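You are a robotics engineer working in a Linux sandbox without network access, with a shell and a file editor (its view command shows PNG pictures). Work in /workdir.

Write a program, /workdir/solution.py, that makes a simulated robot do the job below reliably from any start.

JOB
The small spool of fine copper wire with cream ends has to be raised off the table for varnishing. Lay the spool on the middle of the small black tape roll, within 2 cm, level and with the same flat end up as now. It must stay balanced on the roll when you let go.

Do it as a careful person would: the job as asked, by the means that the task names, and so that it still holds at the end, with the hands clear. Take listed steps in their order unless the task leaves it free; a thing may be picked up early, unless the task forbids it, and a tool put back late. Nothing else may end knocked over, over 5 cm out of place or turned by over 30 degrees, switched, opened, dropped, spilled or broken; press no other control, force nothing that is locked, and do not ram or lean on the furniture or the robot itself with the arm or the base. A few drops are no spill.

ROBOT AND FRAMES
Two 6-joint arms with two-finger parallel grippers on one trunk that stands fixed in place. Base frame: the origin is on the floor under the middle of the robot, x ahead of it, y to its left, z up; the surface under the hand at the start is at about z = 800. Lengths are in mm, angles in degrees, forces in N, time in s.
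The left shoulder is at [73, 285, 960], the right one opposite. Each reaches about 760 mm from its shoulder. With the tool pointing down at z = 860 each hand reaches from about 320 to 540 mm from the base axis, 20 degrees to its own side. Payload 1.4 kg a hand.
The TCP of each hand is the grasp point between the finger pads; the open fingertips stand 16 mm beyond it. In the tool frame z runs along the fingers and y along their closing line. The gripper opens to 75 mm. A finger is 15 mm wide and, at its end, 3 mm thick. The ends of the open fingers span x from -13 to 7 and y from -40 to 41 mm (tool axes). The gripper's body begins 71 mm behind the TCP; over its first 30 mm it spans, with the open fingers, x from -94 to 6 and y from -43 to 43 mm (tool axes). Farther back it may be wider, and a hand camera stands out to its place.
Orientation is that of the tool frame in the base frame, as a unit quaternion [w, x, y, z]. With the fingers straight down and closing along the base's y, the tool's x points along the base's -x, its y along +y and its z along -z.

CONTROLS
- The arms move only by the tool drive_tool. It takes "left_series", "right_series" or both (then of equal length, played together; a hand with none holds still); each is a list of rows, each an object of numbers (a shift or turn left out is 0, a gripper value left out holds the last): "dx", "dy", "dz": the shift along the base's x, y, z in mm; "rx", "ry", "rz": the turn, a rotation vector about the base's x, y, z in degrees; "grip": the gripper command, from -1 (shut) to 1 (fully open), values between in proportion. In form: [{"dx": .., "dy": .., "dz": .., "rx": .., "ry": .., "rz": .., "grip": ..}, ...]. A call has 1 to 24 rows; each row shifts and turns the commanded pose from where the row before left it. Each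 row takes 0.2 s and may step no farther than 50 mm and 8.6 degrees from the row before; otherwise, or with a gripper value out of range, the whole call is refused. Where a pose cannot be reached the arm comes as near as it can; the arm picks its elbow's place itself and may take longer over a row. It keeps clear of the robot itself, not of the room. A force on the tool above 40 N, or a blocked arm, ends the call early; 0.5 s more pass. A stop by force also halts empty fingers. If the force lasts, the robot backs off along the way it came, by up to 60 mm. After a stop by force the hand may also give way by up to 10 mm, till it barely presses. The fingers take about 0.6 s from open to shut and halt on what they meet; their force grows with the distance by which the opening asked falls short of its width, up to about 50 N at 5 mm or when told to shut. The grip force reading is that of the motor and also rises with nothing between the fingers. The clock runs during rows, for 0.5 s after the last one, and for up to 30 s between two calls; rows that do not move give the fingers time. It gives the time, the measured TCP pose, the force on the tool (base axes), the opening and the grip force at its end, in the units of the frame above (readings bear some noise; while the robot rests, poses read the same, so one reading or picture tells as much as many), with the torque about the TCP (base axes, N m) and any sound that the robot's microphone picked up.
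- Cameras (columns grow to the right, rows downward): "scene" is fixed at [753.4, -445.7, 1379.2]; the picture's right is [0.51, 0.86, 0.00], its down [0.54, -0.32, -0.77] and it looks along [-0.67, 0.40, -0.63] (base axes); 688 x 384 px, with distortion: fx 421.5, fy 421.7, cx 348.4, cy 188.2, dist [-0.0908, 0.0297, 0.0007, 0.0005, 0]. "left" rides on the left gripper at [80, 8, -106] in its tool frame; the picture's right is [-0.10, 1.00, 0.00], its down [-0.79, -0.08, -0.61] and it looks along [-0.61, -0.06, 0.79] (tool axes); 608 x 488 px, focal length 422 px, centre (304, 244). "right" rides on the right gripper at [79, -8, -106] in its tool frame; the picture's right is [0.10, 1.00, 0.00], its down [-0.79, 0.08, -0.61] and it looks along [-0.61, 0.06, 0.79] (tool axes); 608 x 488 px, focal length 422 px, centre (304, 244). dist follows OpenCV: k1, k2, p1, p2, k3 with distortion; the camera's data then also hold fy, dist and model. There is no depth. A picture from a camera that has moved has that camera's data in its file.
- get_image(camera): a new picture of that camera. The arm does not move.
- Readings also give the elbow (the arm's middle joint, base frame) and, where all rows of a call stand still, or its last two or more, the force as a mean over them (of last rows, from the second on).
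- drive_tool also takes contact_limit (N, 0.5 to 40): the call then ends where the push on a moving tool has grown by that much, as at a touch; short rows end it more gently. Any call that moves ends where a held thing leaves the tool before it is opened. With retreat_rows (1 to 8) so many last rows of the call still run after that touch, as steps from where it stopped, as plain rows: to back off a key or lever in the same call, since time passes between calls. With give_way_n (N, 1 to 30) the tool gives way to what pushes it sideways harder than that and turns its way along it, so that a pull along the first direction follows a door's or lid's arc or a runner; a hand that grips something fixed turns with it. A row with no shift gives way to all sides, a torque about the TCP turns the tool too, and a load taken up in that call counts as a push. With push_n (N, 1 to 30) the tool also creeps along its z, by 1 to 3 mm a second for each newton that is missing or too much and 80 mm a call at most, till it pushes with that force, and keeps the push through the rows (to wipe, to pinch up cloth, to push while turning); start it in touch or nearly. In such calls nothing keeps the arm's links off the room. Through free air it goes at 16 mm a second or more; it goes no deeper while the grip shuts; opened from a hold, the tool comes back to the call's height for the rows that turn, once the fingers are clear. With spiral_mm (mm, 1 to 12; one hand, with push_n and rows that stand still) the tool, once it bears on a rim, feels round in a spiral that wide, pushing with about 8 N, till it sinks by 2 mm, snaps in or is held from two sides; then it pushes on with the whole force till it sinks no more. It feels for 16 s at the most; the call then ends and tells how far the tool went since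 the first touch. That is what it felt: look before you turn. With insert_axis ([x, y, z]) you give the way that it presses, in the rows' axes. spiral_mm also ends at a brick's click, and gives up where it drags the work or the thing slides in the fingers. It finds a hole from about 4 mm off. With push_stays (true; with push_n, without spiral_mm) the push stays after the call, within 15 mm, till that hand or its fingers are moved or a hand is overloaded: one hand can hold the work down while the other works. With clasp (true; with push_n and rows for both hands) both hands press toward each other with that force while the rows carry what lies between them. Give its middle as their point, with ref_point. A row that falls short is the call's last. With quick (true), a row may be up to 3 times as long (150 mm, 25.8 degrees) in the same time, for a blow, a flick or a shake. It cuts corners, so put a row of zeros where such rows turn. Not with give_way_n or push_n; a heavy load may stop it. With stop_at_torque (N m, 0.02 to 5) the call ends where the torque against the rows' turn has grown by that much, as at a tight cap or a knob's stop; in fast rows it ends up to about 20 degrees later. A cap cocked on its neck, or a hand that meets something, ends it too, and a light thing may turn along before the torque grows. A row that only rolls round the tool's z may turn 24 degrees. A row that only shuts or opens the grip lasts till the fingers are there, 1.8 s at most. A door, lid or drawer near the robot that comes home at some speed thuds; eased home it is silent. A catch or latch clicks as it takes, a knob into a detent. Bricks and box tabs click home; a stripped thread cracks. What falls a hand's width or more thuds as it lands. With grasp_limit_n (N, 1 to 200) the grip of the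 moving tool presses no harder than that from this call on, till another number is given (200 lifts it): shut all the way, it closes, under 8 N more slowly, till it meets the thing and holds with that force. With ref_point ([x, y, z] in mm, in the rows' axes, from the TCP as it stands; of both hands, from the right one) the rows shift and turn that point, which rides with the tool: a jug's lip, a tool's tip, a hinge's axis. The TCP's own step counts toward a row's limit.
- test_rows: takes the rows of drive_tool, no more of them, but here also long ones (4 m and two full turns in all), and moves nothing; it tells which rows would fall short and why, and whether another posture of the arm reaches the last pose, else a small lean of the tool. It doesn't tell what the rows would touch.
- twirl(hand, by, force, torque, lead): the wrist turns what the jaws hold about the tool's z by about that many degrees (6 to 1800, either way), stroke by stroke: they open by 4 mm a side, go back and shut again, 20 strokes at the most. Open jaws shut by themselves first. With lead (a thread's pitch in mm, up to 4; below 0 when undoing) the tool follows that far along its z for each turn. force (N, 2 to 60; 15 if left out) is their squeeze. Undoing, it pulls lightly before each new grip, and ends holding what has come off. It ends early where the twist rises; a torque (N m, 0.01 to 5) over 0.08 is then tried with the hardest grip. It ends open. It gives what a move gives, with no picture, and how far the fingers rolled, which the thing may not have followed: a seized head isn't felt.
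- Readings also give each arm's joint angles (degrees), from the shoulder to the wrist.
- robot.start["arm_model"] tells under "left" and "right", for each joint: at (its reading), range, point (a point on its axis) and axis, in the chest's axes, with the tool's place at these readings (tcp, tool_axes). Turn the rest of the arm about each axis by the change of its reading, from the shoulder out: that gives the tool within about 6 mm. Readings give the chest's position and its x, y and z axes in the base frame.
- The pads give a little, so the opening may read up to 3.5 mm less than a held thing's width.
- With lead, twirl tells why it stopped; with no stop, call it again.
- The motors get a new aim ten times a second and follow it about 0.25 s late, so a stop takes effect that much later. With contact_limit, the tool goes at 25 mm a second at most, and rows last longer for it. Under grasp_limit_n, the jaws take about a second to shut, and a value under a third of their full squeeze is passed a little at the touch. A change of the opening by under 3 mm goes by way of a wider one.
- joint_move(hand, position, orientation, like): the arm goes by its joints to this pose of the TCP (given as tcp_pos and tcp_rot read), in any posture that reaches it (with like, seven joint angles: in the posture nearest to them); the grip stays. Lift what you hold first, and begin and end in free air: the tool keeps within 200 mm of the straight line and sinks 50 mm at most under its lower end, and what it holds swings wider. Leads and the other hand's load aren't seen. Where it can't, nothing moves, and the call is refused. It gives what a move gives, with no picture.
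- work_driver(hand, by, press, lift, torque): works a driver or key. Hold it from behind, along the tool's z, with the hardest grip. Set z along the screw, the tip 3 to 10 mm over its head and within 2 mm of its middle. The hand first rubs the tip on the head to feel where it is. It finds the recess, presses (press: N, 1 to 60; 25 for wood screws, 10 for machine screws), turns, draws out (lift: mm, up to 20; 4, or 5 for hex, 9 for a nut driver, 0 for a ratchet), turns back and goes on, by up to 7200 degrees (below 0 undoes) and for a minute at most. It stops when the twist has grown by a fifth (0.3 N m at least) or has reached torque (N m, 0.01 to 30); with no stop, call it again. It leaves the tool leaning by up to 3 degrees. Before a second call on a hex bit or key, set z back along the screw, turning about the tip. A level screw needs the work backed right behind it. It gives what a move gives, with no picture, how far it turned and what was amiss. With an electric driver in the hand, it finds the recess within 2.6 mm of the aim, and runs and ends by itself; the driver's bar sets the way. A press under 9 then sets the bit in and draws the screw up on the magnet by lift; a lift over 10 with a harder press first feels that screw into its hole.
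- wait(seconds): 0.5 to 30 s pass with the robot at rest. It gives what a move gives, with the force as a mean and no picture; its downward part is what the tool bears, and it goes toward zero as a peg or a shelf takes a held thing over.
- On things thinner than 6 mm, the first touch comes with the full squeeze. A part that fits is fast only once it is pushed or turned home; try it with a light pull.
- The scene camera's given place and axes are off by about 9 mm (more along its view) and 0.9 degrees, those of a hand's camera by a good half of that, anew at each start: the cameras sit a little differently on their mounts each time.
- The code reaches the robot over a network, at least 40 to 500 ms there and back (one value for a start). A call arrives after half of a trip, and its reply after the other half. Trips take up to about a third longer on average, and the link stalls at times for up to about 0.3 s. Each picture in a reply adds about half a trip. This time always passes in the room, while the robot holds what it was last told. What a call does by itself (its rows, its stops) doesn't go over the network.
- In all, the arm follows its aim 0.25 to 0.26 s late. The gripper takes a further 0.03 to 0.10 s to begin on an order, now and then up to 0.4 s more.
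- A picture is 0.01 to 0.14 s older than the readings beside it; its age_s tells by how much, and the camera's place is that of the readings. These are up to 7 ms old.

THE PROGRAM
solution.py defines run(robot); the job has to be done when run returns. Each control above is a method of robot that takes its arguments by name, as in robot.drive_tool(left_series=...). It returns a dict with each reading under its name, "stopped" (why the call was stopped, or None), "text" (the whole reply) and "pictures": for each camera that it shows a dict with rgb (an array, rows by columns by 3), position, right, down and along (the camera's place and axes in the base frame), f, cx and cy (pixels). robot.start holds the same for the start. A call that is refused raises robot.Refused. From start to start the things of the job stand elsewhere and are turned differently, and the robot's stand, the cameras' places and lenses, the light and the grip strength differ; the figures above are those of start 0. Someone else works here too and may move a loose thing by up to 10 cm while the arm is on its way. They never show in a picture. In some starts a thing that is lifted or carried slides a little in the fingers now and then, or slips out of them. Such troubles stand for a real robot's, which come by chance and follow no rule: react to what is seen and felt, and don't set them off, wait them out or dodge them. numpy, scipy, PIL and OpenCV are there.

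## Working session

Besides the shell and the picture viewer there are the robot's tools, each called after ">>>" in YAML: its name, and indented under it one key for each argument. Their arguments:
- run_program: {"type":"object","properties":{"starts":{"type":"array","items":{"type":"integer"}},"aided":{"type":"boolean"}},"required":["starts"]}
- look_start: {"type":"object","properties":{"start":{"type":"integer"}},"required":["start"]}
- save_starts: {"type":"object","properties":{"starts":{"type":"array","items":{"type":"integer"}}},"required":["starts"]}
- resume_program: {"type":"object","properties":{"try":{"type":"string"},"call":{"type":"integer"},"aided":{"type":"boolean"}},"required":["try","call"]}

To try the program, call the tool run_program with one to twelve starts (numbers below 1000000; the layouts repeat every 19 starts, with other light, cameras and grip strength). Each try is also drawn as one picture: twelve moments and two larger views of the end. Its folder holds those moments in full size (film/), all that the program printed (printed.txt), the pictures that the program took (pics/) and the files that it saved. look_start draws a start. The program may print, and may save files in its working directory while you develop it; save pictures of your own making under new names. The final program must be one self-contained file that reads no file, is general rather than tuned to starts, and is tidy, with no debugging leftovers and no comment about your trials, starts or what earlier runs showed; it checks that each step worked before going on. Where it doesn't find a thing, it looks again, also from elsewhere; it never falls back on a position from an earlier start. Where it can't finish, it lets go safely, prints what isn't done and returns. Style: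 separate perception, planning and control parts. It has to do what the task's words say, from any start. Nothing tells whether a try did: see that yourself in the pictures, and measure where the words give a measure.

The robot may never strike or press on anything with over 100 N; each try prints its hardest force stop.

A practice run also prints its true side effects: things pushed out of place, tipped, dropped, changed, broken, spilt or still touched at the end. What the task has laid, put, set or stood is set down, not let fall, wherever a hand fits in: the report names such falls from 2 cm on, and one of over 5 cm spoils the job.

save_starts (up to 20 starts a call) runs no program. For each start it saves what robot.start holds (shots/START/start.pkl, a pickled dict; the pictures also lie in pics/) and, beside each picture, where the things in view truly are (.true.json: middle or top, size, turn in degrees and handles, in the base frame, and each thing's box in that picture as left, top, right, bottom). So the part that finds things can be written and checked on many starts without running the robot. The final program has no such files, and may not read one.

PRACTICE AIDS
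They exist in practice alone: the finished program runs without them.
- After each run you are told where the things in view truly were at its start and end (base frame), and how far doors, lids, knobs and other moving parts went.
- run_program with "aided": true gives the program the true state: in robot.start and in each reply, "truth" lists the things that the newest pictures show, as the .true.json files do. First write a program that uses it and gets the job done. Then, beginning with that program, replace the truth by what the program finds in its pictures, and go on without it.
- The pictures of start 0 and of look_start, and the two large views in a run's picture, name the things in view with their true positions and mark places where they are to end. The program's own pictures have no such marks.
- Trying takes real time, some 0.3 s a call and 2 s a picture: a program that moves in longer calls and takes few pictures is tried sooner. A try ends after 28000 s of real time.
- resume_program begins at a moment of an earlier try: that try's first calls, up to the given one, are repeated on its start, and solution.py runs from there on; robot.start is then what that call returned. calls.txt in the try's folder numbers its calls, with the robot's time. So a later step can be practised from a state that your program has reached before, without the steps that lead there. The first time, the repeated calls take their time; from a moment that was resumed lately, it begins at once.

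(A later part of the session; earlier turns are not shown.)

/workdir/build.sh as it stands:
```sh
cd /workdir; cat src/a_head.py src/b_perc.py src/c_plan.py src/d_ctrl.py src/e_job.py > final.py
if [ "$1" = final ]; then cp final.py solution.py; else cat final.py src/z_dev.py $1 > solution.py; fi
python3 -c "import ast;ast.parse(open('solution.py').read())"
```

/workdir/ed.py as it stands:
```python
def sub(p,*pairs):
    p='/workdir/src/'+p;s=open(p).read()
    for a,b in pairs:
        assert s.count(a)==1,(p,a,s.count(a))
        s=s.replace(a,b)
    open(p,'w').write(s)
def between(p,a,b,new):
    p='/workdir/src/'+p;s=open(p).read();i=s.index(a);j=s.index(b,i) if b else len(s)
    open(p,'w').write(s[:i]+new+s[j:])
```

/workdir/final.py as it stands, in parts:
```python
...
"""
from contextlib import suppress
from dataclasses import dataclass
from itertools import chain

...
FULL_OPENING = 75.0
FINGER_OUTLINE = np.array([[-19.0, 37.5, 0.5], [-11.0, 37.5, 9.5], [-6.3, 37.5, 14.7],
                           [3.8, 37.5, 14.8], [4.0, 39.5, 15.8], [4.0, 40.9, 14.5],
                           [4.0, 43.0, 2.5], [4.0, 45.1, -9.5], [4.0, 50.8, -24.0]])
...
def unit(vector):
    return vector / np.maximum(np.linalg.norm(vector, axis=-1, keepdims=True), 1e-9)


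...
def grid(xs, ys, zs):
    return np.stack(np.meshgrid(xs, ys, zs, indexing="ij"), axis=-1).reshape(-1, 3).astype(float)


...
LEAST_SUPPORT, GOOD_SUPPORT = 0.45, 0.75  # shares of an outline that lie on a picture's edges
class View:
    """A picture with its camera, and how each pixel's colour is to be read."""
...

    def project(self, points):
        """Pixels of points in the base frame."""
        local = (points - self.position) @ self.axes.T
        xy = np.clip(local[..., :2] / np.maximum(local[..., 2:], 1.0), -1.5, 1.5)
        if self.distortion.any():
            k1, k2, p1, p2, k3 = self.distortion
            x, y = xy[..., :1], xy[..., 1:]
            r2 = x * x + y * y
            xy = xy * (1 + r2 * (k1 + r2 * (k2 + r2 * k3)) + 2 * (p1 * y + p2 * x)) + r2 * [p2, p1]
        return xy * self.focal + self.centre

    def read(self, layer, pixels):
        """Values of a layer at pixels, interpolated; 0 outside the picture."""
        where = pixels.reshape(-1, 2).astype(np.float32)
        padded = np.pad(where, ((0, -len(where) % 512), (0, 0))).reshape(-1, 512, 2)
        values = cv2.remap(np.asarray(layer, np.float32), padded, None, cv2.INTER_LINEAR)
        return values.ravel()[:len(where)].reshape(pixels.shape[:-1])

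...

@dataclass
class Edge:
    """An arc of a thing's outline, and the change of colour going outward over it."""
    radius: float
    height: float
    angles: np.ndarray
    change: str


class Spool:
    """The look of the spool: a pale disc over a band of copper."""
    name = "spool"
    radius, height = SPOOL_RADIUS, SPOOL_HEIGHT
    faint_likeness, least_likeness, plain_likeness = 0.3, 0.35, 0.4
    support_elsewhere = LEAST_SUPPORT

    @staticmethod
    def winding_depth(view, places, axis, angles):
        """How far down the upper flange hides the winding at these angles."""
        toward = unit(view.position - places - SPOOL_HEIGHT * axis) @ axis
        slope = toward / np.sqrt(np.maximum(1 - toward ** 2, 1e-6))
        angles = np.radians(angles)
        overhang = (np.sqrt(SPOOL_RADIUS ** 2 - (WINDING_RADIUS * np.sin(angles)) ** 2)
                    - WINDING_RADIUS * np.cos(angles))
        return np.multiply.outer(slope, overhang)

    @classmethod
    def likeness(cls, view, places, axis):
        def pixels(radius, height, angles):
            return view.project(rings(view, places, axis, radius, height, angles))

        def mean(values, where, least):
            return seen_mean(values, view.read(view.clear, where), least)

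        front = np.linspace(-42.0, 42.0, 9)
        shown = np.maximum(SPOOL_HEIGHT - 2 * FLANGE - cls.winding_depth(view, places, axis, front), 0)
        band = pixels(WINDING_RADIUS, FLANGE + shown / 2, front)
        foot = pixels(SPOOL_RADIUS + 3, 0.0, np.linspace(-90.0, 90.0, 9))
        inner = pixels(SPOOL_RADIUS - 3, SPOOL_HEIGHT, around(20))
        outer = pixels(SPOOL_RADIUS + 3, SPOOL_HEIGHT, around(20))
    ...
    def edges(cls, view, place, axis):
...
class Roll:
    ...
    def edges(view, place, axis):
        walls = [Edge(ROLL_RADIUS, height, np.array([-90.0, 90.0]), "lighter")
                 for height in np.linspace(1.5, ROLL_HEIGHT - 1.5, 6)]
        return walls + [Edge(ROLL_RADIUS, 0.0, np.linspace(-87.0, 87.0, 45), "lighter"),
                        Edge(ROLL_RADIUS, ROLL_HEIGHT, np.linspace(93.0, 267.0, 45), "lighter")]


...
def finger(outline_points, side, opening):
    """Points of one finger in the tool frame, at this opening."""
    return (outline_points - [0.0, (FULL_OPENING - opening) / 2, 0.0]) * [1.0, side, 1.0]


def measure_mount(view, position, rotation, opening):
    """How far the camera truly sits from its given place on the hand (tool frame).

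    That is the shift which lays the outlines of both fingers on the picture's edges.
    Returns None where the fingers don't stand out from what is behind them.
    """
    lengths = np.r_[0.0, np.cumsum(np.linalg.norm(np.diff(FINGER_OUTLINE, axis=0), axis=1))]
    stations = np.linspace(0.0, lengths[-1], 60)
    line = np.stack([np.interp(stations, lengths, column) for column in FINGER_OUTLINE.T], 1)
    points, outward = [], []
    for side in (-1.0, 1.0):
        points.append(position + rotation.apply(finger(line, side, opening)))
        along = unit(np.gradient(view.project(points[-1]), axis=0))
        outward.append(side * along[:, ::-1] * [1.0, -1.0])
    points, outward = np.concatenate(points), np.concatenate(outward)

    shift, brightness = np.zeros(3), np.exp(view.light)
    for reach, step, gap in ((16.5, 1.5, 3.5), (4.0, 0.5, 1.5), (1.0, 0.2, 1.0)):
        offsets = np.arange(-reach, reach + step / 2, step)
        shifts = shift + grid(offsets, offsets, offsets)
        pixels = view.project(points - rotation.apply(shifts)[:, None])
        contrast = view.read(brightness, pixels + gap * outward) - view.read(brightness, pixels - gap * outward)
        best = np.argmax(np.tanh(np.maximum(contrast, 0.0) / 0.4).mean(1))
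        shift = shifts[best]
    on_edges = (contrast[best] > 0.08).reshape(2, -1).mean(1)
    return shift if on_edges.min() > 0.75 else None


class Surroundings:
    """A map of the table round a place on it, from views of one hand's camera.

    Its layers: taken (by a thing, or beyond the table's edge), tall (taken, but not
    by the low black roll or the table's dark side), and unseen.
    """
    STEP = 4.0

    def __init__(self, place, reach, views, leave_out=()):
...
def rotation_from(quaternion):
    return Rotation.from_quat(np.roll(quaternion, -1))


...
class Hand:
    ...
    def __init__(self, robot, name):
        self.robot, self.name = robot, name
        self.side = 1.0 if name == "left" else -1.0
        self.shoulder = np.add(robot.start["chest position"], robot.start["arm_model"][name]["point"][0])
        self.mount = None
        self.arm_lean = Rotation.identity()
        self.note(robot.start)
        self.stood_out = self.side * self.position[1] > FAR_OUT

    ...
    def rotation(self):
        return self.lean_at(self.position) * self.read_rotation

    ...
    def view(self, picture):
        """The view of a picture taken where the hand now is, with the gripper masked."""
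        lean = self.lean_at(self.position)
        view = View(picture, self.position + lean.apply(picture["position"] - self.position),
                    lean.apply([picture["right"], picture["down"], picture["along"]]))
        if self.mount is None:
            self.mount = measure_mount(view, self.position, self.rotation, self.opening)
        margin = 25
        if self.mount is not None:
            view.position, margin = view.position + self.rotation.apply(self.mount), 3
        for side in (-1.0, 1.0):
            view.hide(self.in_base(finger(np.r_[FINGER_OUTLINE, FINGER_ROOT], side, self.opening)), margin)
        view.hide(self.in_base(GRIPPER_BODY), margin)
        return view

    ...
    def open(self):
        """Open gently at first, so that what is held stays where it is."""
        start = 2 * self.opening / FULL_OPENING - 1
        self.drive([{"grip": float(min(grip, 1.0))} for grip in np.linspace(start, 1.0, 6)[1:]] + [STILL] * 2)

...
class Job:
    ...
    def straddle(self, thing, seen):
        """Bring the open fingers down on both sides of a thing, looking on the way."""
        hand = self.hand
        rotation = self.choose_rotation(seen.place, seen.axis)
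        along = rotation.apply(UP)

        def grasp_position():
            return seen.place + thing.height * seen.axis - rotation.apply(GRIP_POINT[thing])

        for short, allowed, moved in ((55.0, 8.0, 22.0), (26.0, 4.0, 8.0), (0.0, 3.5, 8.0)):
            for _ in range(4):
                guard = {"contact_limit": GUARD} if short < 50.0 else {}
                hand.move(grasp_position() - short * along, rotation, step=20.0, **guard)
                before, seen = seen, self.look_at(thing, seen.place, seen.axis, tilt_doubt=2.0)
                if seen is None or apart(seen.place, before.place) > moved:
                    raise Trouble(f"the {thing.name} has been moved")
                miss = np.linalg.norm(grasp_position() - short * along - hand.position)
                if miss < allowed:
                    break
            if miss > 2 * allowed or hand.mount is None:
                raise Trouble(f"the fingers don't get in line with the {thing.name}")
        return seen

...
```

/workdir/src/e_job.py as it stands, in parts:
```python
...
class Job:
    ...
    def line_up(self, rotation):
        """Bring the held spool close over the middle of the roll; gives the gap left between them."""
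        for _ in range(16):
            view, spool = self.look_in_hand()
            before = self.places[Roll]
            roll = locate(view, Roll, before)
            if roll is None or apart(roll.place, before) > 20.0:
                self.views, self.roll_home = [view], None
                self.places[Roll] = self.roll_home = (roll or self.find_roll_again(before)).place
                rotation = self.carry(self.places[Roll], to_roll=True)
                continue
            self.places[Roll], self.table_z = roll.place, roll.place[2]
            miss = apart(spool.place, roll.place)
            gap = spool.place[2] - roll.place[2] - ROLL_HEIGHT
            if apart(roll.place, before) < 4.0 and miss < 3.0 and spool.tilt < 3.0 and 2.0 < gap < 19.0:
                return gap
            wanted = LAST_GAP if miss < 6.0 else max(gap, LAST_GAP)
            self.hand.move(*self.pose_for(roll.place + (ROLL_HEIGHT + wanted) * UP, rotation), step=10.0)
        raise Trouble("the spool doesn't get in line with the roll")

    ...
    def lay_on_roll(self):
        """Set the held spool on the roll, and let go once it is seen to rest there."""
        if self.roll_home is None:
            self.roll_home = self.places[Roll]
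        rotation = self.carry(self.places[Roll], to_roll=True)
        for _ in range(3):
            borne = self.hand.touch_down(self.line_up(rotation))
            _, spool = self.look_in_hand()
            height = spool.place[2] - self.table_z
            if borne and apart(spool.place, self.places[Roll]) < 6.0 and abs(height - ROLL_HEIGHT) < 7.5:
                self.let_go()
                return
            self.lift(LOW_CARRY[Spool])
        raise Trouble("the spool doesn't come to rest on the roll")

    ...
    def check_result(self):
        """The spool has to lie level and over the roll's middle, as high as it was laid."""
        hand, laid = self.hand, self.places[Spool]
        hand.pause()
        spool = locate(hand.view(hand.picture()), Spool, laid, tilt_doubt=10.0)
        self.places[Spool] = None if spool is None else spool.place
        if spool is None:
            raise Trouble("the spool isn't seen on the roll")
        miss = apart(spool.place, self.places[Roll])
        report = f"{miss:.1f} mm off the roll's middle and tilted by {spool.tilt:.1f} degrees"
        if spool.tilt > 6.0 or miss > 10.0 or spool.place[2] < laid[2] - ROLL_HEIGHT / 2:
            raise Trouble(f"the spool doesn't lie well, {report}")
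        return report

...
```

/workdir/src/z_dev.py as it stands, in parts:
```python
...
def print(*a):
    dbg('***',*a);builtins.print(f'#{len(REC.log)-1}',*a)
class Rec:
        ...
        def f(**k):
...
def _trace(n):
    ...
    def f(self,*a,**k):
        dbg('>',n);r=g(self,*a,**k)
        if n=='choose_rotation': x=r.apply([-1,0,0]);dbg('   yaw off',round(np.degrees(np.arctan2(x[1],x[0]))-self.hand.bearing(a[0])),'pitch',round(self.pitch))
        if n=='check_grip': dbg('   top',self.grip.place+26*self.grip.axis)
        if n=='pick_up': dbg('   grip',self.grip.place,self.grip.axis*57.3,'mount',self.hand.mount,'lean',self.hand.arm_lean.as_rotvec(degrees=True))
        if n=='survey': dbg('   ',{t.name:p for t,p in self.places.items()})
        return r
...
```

View /tmp/a.png

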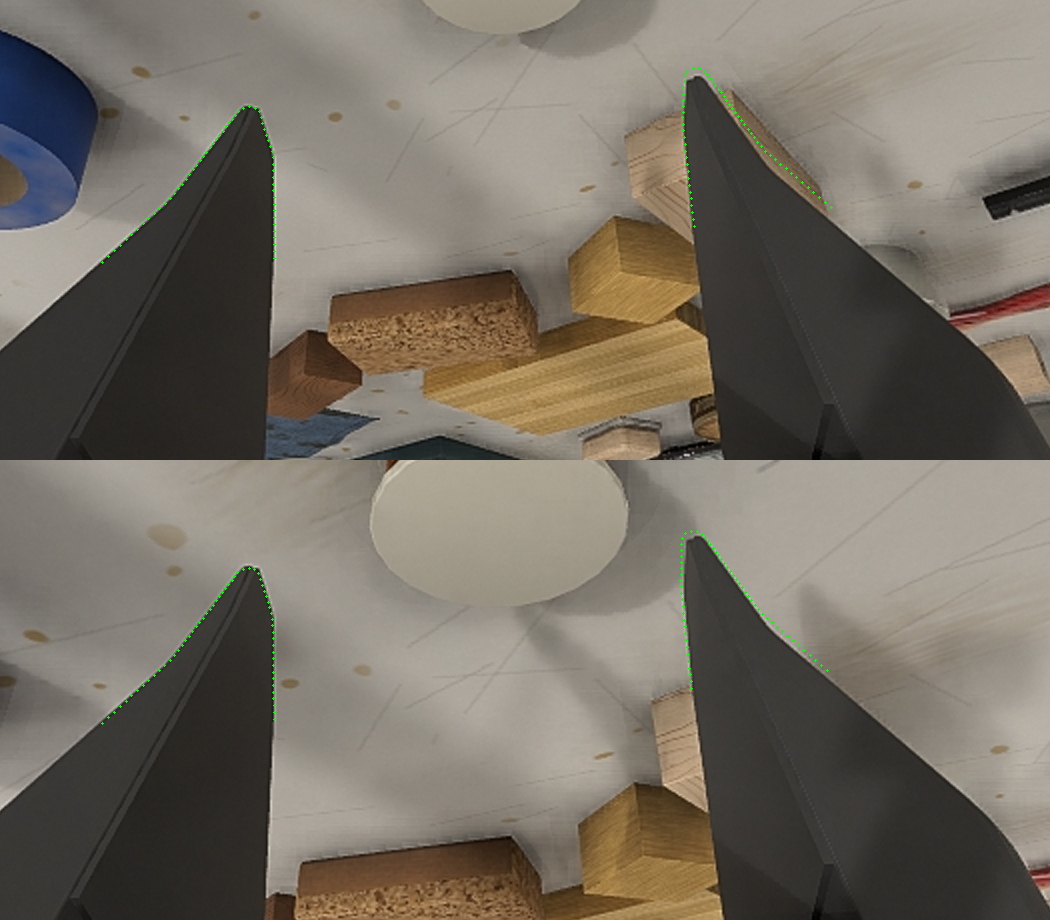

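```bash
cd /workdir && cp final.py /tmp/old_final.py && cat > p7.py <<'EOF'
from ed import *
sub('a_head.py',("from contextlib import suppress\n","from contextlib import suppress\nfrom copy import copy\n"))
sub('b_perc.py',('''    def project(self, points):''','''    def moved(self, shift, roll):
        """This view with its camera shifted, and rolled about its line of sight."""
        other = copy(self)
        other.position = self.position + shift
        other.axes = Rotation.from_rotvec(roll * self.axes[2], True).apply(self.axes)
        return other

    def project(self, points):'''))
between('b_perc.py','def measure_mount(','class Surroundings','''@dataclass
class Mount:
    """How a camera truly sits on the hand, against what is given: shift (tool frame) and roll."""
    shift: np.ndarray
    roll: float = 0.0
    support: float = 0.0


def measure_mount(view, position, rotation, opening):
    """The mount which lays the outlines of both fingers on the picture's edges."""
    lengths = np.r_[0.0, np.cumsum(np.linalg.norm(np.diff(FINGER_OUTLINE, axis=0), axis=1))]
    stations = np.linspace(0.0, lengths[-1], 60)
    line = np.stack([np.interp(stations, lengths, column) for column in FINGER_OUTLINE.T], 1)
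    points, outward = [], []
    for side in (-1.0, 1.0):
        points.append(position + rotation.apply(finger(line, side, opening)))
        along = unit(np.gradient(view.project(points[-1]), axis=0))
        outward.append(side * along[:, ::-1] * [1.0, -1.0])
    points, outward = np.concatenate(points), np.concatenate(outward)
    brightness = np.exp(view.light)

    def best_of(shifts, roll, gap):
        pixels = view.moved(0.0, roll).project(points - rotation.apply(shifts)[:, None])
        contrast = view.read(brightness, pixels + gap * outward) - view.read(brightness, pixels - gap * outward)
        scores = np.tanh(np.maximum(contrast, 0.0) / 0.25).mean(1)
        best = np.argmax(scores)
        return scores[best], Mount(shifts[best], roll, (contrast[best] > 0.08).reshape(2, -1).mean(1).min())

    mount = Mount(np.zeros(3))
    for reach, step, rolls, gap in ((16.5, 1.5, (-1.0, 0.0, 1.0), 3.0),
                                    (3.0, 0.5, (-1.0, -0.5, 0.0, 0.5, 1.0), 1.5),
                                    (1.0, 0.2, (-0.4, -0.2, 0.0, 0.2, 0.4), 1.0)):
        offsets = np.arange(-reach, reach + step / 2, step)
        shifts = mount.shift + grid(offsets, offsets, offsets)
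        _, mount = max((best_of(shifts, mount.roll + roll, gap) for roll in rolls), key=lambda fit: fit[0])
    return mount


''')
sub('d_ctrl.py',("        self.mount = None\n","        self.mount = Mount(np.zeros(3))\n"),
('''        if self.mount is None:
            self.mount = measure_mount(view, self.position, self.rotation, self.opening)
        margin = 25
        if self.mount is not None:
            view.position, margin = view.position + self.rotation.apply(self.mount), 3
''','''        if self.mount.support < GOOD_SUPPORT and self.opening > FULL_OPENING - 2.0:
            mount = measure_mount(view, self.position, self.rotation, self.opening)
            if mount.support > max(self.mount.support, LEAST_SUPPORT):
                self.mount = mount
        view = view.moved(self.rotation.apply(self.mount.shift), self.mount.roll)
        margin = 3 if self.mount.support > GOOD_SUPPORT else 8 if self.mount.support else 25
'''))
sub('e_job.py',("            if miss > 2 * allowed or hand.mount is None:","            if miss > 2 * allowed:"))
EOF
python3 p7.py; sh build.sh; cat > mt2.py <<'EOF'
import sys,pickle,glob,numpy as np,time,types
from multiprocessing import Pool
np.set_printoptions(precision=1,suppress=True)
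def load(p,n):
    m=types.ModuleType(n);sys.modules[n]=m;exec(open(p).read(),m.__dict__);return m
A=load('/tmp/old_final.py','A');B=load('/workdir/final.py','B')
def frames(d):
    L,_=pickle.load(open(f'{d}/log.pkl','rb'));last=L[0][2]
    for k,(n,a,x) in enumerate(L):
        if 'left_tcp_pos' in x: last=x
        if n=='get_image' and a['camera']!='scene':
            h=a['camera'];yield k,h,x['pictures'][h],np.array(last[h+'_tcp_pos']),A.rotation_from(last[h+'_tcp_rot']),last[h+'_gripper_width']
def one(d):
    fr=[f for f in frames(d) if f[5]>73];h=fr[0][1];fr=[f for f in fr if f[1]==h][:4]
    o=[];n=[];t=time.process_time()
    for k,h,pic,p,r,w in fr:
        o.append(A.measure_mount(A.View(pic),p,r,w));n.append(B.measure_mount(B.View(pic),p,r,w))
    g=[m for m in n if m.support>.75];oo=[x for x in o if x is not None]
    return f"{d[5:]} old ok {len(oo)} {np.mean(oo,0) if oo else ''} | new sup {np.array([int(m.support*100) for m in n])} {np.mean([m.shift for m in g],0)} ptp {np.ptp([m.shift for m in g],axis=0).max() if g else -1:.1f} roll {np.array([m.roll for m in n])}"+''.join(f' weak{m.shift}' for m in n if .45<m.support<=.75)
if __name__=='__main__':
    ds={d.split('_')[1]:d for d in sorted(glob.glob('runs/*')) if int(d[5:8])>=9}
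    with Pool(2) as p:
        for l in p.map(one,list(ds.values())): print(l)
EOF
time OMP_NUM_THREADS=1 OPENBLAS_NUM_THREADS=1 python3 mt2.py
```

```text
009_start11 old ok 3 [-9.9  0.3  4.8] | new sup [88 88 95 93] [-9.7  0.2  5.4] ptp 0.5 roll [-0.8 -0.7 -1.  -0.8]
009_start12 old ok 4 [3.2 0.5 4.9] | new sup [ 95 100 100 100] [3.2 0.4 4.9] ptp 0.6 roll [ 0.  -0.3  0.  -0.2]
009_start17 old ok 4 [-11.5   1.    6.4] | new sup [ 86  98  98 100] [-11.3   0.9   6.2] ptp 1.0 roll [-0.5 -0.5 -0.5 -0.5]
009_start2 old ok 4 [-3.9 -1.6 -1.5] | new sup [ 98 100 100 100] [-3.8 -1.5 -1.8] ptp 0.7 roll [0.3 0.  0.3 0.2]
009_start7 old ok 4 [  6.5   4.3 -11.6] | new sup [ 83  95 100 100] [  6.5   4.4 -11.8] ptp 0.6 roll [0.3 0.3 0.5 0.3]
010_start10 old ok 4 [  8.1   2.5 -12. ] | new sup [100  95 100 100] [  8.1   2.6 -12.1] ptp 0.5 roll [0.3 0.4 0.3 0.3]
011_start4 old ok 2 [ 0.5 -9.7  6.3] | new sup [ 80  75 100  43] [ 0.5 -9.7  6.3] ptp 1.4 roll [0. 0. 0. 0.] weak[ 1.  -9.7  6.8]
010_start5 old ok 4 [7.  0.2 2.8] | new sup [ 85  98 100 100] [7.  0.2 2.6] ptp 0.5 roll [0.2 0.  0.2 0. ]
010_start6 old ok 4 [-1.8  0.9 -2.2] | new sup [ 76 100  95 100] [-1.8  0.8 -2.2] ptp 0.2 roll [-0.2  0.   0.  -0.2]
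011_start8 old ok 4 [-2.9  0.9 10.1] | new sup [ 85 100 100 100] [-2.9  0.7 10.2] ptp 0.4 roll [-0.4 -0.3 -0.2 -0.3]
010_start9 old ok 3 [-3.7  5.9  2.6] | new sup [100  70  80  91] [-3.7  5.8  2.6] ptp 0.5 roll [-0.2  0.  -0.4  0. ] weak[-3.8  6.   2.8]
011_start13 old ok 4 [-4.4  3.5 -2.9] | new sup [ 91 100 100 100] [-4.4  3.4 -2.9] ptp 1.0 roll [-0.5 -0.5 -0.5 -0.5]
013_start14 old ok 3 [ 1.9  2.3 -1.1] | new sup [ 86 100 100 100] [ 1.9  2.6 -1.6] ptp 0.3 roll [0.7 0.8 0.7 0.7]
013_start15 old ok 1 [-0.8 -2.  -2.9] | new sup [86 35 70 61] [-0.8 -2.  -3.1] ptp 0.0 roll [ 0.  -0.2  0.   0.2] weak[-1.  -2.  -2.7] weak[-0.8 -1.8 -2.8]
013_start18 old ok 4 [-1.6  2.   3. ] | new sup [ 78 100  93  78] [-1.6  2.   2.9] ptp 1.5 roll [-0.2  0.   0.   0. ]
013_start16 old ok 4 [-0.5  3.2 -2.8] | new sup [ 81  85 100 100] [-0.5  3.3 -3.2] ptp 0.8 roll [0.5 0.5 0.5 0.5]
014_start19 old ok 4 [-1.4 -1.2 -3.9] | new sup [ 91 100 100 100] [-1.4 -1.2 -4. ] ptp 0.7 roll [0. 0. 0. 0.]
014_start20 old ok 1 [-2.5  2.5  0.2] | new sup [75 53 86 35] [-2.5  2.5  0.2] ptp 0.0 roll [-0.1  0.  -0.2  1. ] weak[-3.3  2.7  0.3] weak[-3.2  2.3 -0.1]
014_start24 old ok 2 [ 3.4 -1.2 -1.2] | new sup [ 70 100 100  81] [ 3.4 -1.3 -1.2] ptp 0.6 roll [-0.7 -0.4 -0.3 -0.5] weak[ 4.  -0.7 -1.2]
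014_start25 old ok 3 [-4.4 -5.8  4.6] | new sup [ 66  96  98 100] [-4.4 -5.8  4.6] ptp 0.7 roll [ 0.   0.  -0.2  0. ] weak[-4.8 -5.7  4.6]
014_start29 old ok 4 [-2.9 -0.7  1.3] | new sup [100  93 100 100] [-2.9 -0.6  1.2] ptp 0.7 roll [0.2 0.2 0.  0.1]
014_start32 old ok 4 [-4.   0.9  3. ] | new sup [ 93 100 100 100] [-4.   0.8  2.7] ptp 0.8 roll [-0.3 -0.3 -0.5 -0.5]
015_start21 old ok 4 [-7.   0.6  6.5] | new sup [ 83  76 100 100] [-7.   0.5  6.5] ptp 0.8 roll [-0.2  0.  -0.2 -0.2]
015_start23 old ok 1 [-6.  -1.   6.3] | new sup [90 73 98 96] [-5.9 -1.3  6.8] ptp 0.9 roll [0.7 0.8 0.8 0.7] weak[-5.6 -1.7  6.7]
015_start26 old ok 4 [ 1.2  3.  -7.1] | new sup [81 81 80 81] [ 1.3  3.  -7.3] ptp 0.4 roll [0.  0.  0.  0.2]
015_start27 old ok 4 [ 3.3  1.7 -0.7] | new sup [ 83  93 100 100] [ 3.3  1.8 -0.8] ptp 0.7 roll [0.2 0.2 0.1 0.3]
015_start28 old ok 3 [1.8 0.8 4.8] | new sup [100  65  83  96] [1.9 0.8 4.8] ptp 0.5 roll [0.  0.2 0.  0.2] weak[2.5 0.2 4.3]
015_start46 old ok 4 [-2.  -1.2  7. ] | new sup [ 91 100 100  83] [-2.  -1.4  6.9] ptp 0.5 roll [-0.5 -0.5 -0.5 -0.5]
015_start55 old ok 3 [0.1 3.6 9.5] | new sup [ 75  95 100  83] [0.1 3.6 9.4] ptp 0.2 roll [0.3 0.2 0.2 0. ] weak[0.2 3.3 9.1]
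015_start64 old ok 4 [ 1.7 -1.2 -2.6] | new sup [ 85  76 100 100] [ 1.8 -1.3 -2.7] ptp 0.8 roll [-0.2  0.   0.   0. ]
015_start65 old ok 0  | new sup [ 35 100 100  98] [ 0.6  6.9 -5.2] ptp 0.8 roll [ 0. -1. -1. -1.]
015_start68 old ok 1 [-12.8   1.   10.9] | new sup [ 91 100 100 100] [-12.6   1.2  11.1] ptp 1.0 roll [-0.7 -0.7 -0.7 -0.7]
real	1m20.715s
user	2m5.200s
sys	0m27.917s
```

```bash
cd /workdir && cat > p8.py <<'EOF'
from ed import *
sub('b_perc.py',("((16.5, 1.5,","((19.5, 1.5,"))
sub('e_job.py',("self.places[Roll]) < 6.0 and abs","self.places[Roll]) < 8.0 and abs"),("miss > 10.0 or spool","miss > 11.0 or spool"))
EOF
python3 p8.py; sed -i "s/'mount',self.hand.mount,/'mount',self.hand.mount.shift,round(self.hand.mount.roll,1),round(self.hand.mount.support,2),/" src/z_dev.py; sh build.sh; sh lg.sh 23 | grep -B16 -A8 "isn't seen"; sh lg.sh 46 | sed -n '/> line_up/,$p' | head -50
```

```text
#59 t78.9 r d[ 32.9 32.2 -60.2] -> [362.9, -16, 869.3] F[0.6, -0.6, -0.3] w75.0 S[382, -5, 813] t0 R[291, -263, 807] 
 #60 spool: [379.9 -0.4 800.1] axis [0.2 0.3] like 0.93 sup 0.92
#61 t81.1 r d[ 7.9 7.2 -25.2] -> [372.1, -8, 845] F[-1.8, -2.7, 0.8] w75.0 S[382, -5, 813] t0 R[291, -263, 807] 
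 #62 spool: [379.3 -0.3 801.2] axis [0.4 0.4] like 0.96 sup 0.90
#63 t83.2 r d[ 4.6 5.3 -24.3] -> [375.9, -3.4, 819.8] F[-3.6, -3, 1.1] w75.0 S[382, -5, 813] t0 R[291, -263, 807] 
 #64 spool: [378.7 0.2 801.5] axis [-0.1 0.2] like 0.93 sup 0.88
#65 t86.3 r d[0. 0. 0.] -> [377.4, -1.6, 819.6] F[-1.66, -2.19, 0.66] w53.0 S[383, -5, 813] t0 R[291, -263, 807] 
 #66 spool: [378.4 0.1 801.7] axis [0.1 0.1] like 0.95 sup 0.97
#67 t88.2 r d[ 0. 0. 27.7] -> [371.7, -7.2, 830.8] F[2.5, 2.1, -4.9] w53.0 S[377, -10, 823] t2 R[291, -263, 807] 
#68 t89.4 r d[ 0. 0. 17.6] -> [374.7, -5.5, 853] F[0.7, 0.5, -3.2] w50.4 S[377, -8, 813] t0 R[291, -263, 807] 
 grip [ 4.4 0.5 17.4] [-19.8 0.1 -53.8] mount [-6. -1. 6.3] lean [-2.1 -0.1 0. ]
> lay_on_roll
> carry
 yaw off 0 pitch 20
 way [[375, -4, 29], [349, -90, 29], [322, -176, 45], [296, -262, 45]]
 #71 spool: None
*** Trouble: the spool isn't seen in the fingers.
> clear_hand
#73 t98.6 r d[0. 0. 0.] -> [376.3, -3.9, 857.7] F[0.75, 0.49, -1.58] w75.0 S[377, -8, 813] t0 R[291, -263, 807] 
#74 t100.2 r d[ 0. 0. 72.3] -> [377.9, -2.8, 926.5] F[-0.8, -1.5, -4.9] w75.0 S[377, -8, 813] t0 R[291, -263, 807] 
 {'spool': array([377. , -2.3, 800.3]), 'tape roll': array([ 295.8, -261.9, 800.3])}
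#75 t103.4 r d[-110.7 -263.7 3.5] -> [270.4, -264.5, 941.6] F[2.5, 1.8, 1.2] w75.0 S[377, -8, 813] t0 R[291, -263, 807] 
 #76 tape roll: [ 294. -263.2 799.9] axis [0.2 0.3] like 0.99 sup 0.97
#77 t106.5 r d[ 59.2 217.7 -11.6] -> [325.6, -48.5, 927.9] F[-4.6, -3.6, -2.1] w75.0 S[377, -8, 813] t0 R[291, -263, 807] 
 #78 spool: [376.9 -1.6 799.8] axis [-0.9 -1.3] like 0.92 sup 0.92
> line_up
 #35 spool: [324.8 77.4 827.9] axis [-0.1 0.2] like 0.83 sup 0.91
 #35 tape roll: [316.2 77.4 801.1] axis [0.1 0.3] like 0.48 sup 0.59
#36 t46.9 l d[-8.5 -0. 0.2] -> [314.5, 78.4, 849.8] F[1.7, 1.3, -3.2] w52.9 S[313, 76, 843] t1 R[315, 76, 807] 
 #37 spool: [315.7 76.9 828.7] axis [-0.1 0. ] like 0.83 sup 0.91
 #37 tape roll: [319.5 74.5 794.9] axis [0.2 0.1] like 0.50 sup 0.61
#38 t48.8 l d[ 3.9 -2.4 -6.8] -> [316.4, 77.5, 846.9] F[0.9, -0.6, -1.6] w52.9 S[314, 74, 840] t1 R[315, 76, 807] 
 #39 spool: [317.4 75.5 825.7] axis [-0.2 0.1] like 0.82 sup 0.91
 #39 tape roll: [320.7 74.7 794. ] axis [ 0.1 -0. ] like 0.50 sup 0.62
#40 t50.1 l d[ 3.4 -0.9 -4.7] -> [317.3, 77.2, 840.6] F[-4.2, 2.9, -2] w52.9 S[315, 74, 834] t0 R[315, 76, 807] 
 #41 spool: [318.2 75.6 819.9] axis [ 0.2 -0.1] like 0.81 sup 0.91
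 #41 tape roll: [322.9 73.9 791.9] axis [-0.1 -0.2] like 0.51 sup 0.68
#42 t51.7 l d[ 4.6 -1.6 -1. ] -> [321.3, 75, 839.7] F[-2.8, 1.9, -1.2] w52.9 S[319, 72, 833] t0 R[315, 76, 807] 
 #43 spool: [322.3 73.6 818.7] axis [ 0.2 -0.1] like 0.80 sup 0.91
 #43 tape roll: [319.8 76.7 796.5] axis [0.2 0.1] like 0.50 sup 0.62
#44 t53.2 l d[-2.6 3.2 4.8] -> [322.6, 76.5, 840.3] F[2.4, -2.7, -3] w52.9 S[320, 73, 833] t0 R[315, 76, 807] 
 #45 spool: [324. 75.4 819.4] axis [0.1 0. ] like 0.76 sup 0.92
 #45 tape roll: None
> find_roll_again
#46 t56.6 l d[ 0. 0. 22.2] -> [321.5, 77.3, 860.5] F[3.6, -1.9, -3.6] w52.9 S[319, 74, 854] t0 R[315, 76, 807] 
#48 t58.5 l d[-53.1 45.6 0. ] -> [270.3, 121.7, 866.4] F[2.6, -1.2, -2.2] w52.9 S[269, 119, 860] t1 R[315, 76, 807] 
 #49 spool: [272. 120.8 845.2] axis [-0.2 0.2] like 0.72 sup 0.93
 #49 tape roll: None
#51 t63.1 l d[96.8 8.7 -5.9] -> [364.1, 131.3, 861.5] F[-5.2, 0.8, -2.6] w52.9 S[363, 129, 856] t1 R[315, 76, 807] 
 #52 spool: [366. 129.9 840.6] axis [-0.8 0.3] like 0.88 sup 0.93
 #52 tape roll: [318.3 75.2 797.7] axis [0.2 0.1] like 0.80 sup 0.76
> carry
 yaw off 0 pitch 20
 way [[366, 130, 29], [318, 75, 29]]
 #55 spool: [366. 129.9 840.7] axis [-0.8 0.3] like 0.84 sup 0.92
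 top [-3.8 0.1 -4.1]
#56 t66.3 l d[-47.4 -54.8 -15.1] -> [321, 75.4, 849] F[0.1, 0.9, 0.4] w52.9 S[320, 73, 843] t1 R[315, 76, 807] 
 #57 spool: [322.6 74.4 828.1] axis [0.1 0.2] like 0.79 sup 0.93
 #57 tape roll: [317. 77.2 799.3] axis [0.2 0.2] like 0.49 sup 0.63
#58 t68.2 l d[-5.6 2.7 -0. ] -> [314.4, 80.2, 842.7] F[3.2, -2.1, -2.1] w52.9 S[313, 78, 836] t1 R[315, 76, 807] 
 #59 spool: [315.3 79.2 821.4] axis [ 0.8 -0.6] like 0.81 sup 0.91
 #59 tape roll: [320.5 74.2 794. ] axis [ 0. -0.] like 0.39 sup 0.69
#60 t71.3 l d[ 4.9 -4.8 -0. ] -> [315.3, 76.6, 842.8] F[-1.8, 2, -2.9] w52.9 S[314, 75, 836] t0 R[315, 76, 807] 
 #61 spool: [316.6 75.3 821.7] axis [ 0.2 -0.2] like 0.81 sup 0.91
 #61 tape roll: [321.9 73. 792.1] axis [-0.1 -0.2] like 0.55 sup 0.69
#62 t73.1 l d[ 5.3 -2.2 -2.6] -> [322.1, 72.2, 843.9] F[1.2, -1.3, -1.9] w52.9 S[320, 69, 837] t1 R[315, 76, 807] 
 #63 spool: [323.7 70.6 822.9] axis [-0.6 0.5] like 0.82 sup 0.92
 #63 tape roll: [317.7 77.1 799.1] axis [0.2 0.3] like 0.50 sup 0.63
#64 t75.0 l d[-5.7 6.4 3.3] -> [318.1, 77.1, 842.8] F[2.4, -3.1, -3] w52.9 S[316, 74, 836] t0 R[315, 76, 807] 
 #65 spool: [319.5 76. 821.5] axis [-0. -0.1] like 0.82 sup 0.93
 #65 tape roll: [319.8 76.8 796.5] axis [0.1 0.2] like 0.50 sup 0.62
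 #75 spool: [320.6 73.7 813.5] axis [ 0.4 -0.5] like 0.77 sup 0.93
> let_go
#76 t89.5 l d[0. 0. 0.] -> [319.2, 74.5, 834.3] F[0.07, 0.07, -0.22] w74.8 S[318, 72, 828] t0 R[316, 75, 807] 
#77 t91.5 l d[-14.2 12.5 46.3] -> [306, 88.6, 867] F[0.9, -0.4, -2.2] w74.8 S[318, 72, 828] t0 R[316, 75, 807] 
```

```bash
cd /workdir && cat > p9.py <<'EOF'
from ed import *
sub('e_job.py',
("        for _ in range(16):\n            view, spool","        for allowed in np.linspace(3.0, 6.0, 16):\n            view, spool"),
("""            self.places[Roll], self.table_z = roll.place, roll.place[2]
""","""            if roll.support < GOOD_SUPPORT:
                roll.place = (roll.place + before) / 2
            self.places[Roll], self.table_z = roll.place, roll.place[2]
"""),
("< 4.0 and miss < 3.0 and spool.tilt","< 4.0 and miss < allowed and spool.tilt"),
("if miss < 6.0 else max","if miss < 7.0 else max"))
EOF
python3 p9.py; sh build.sh
```

```text
(no output)
```

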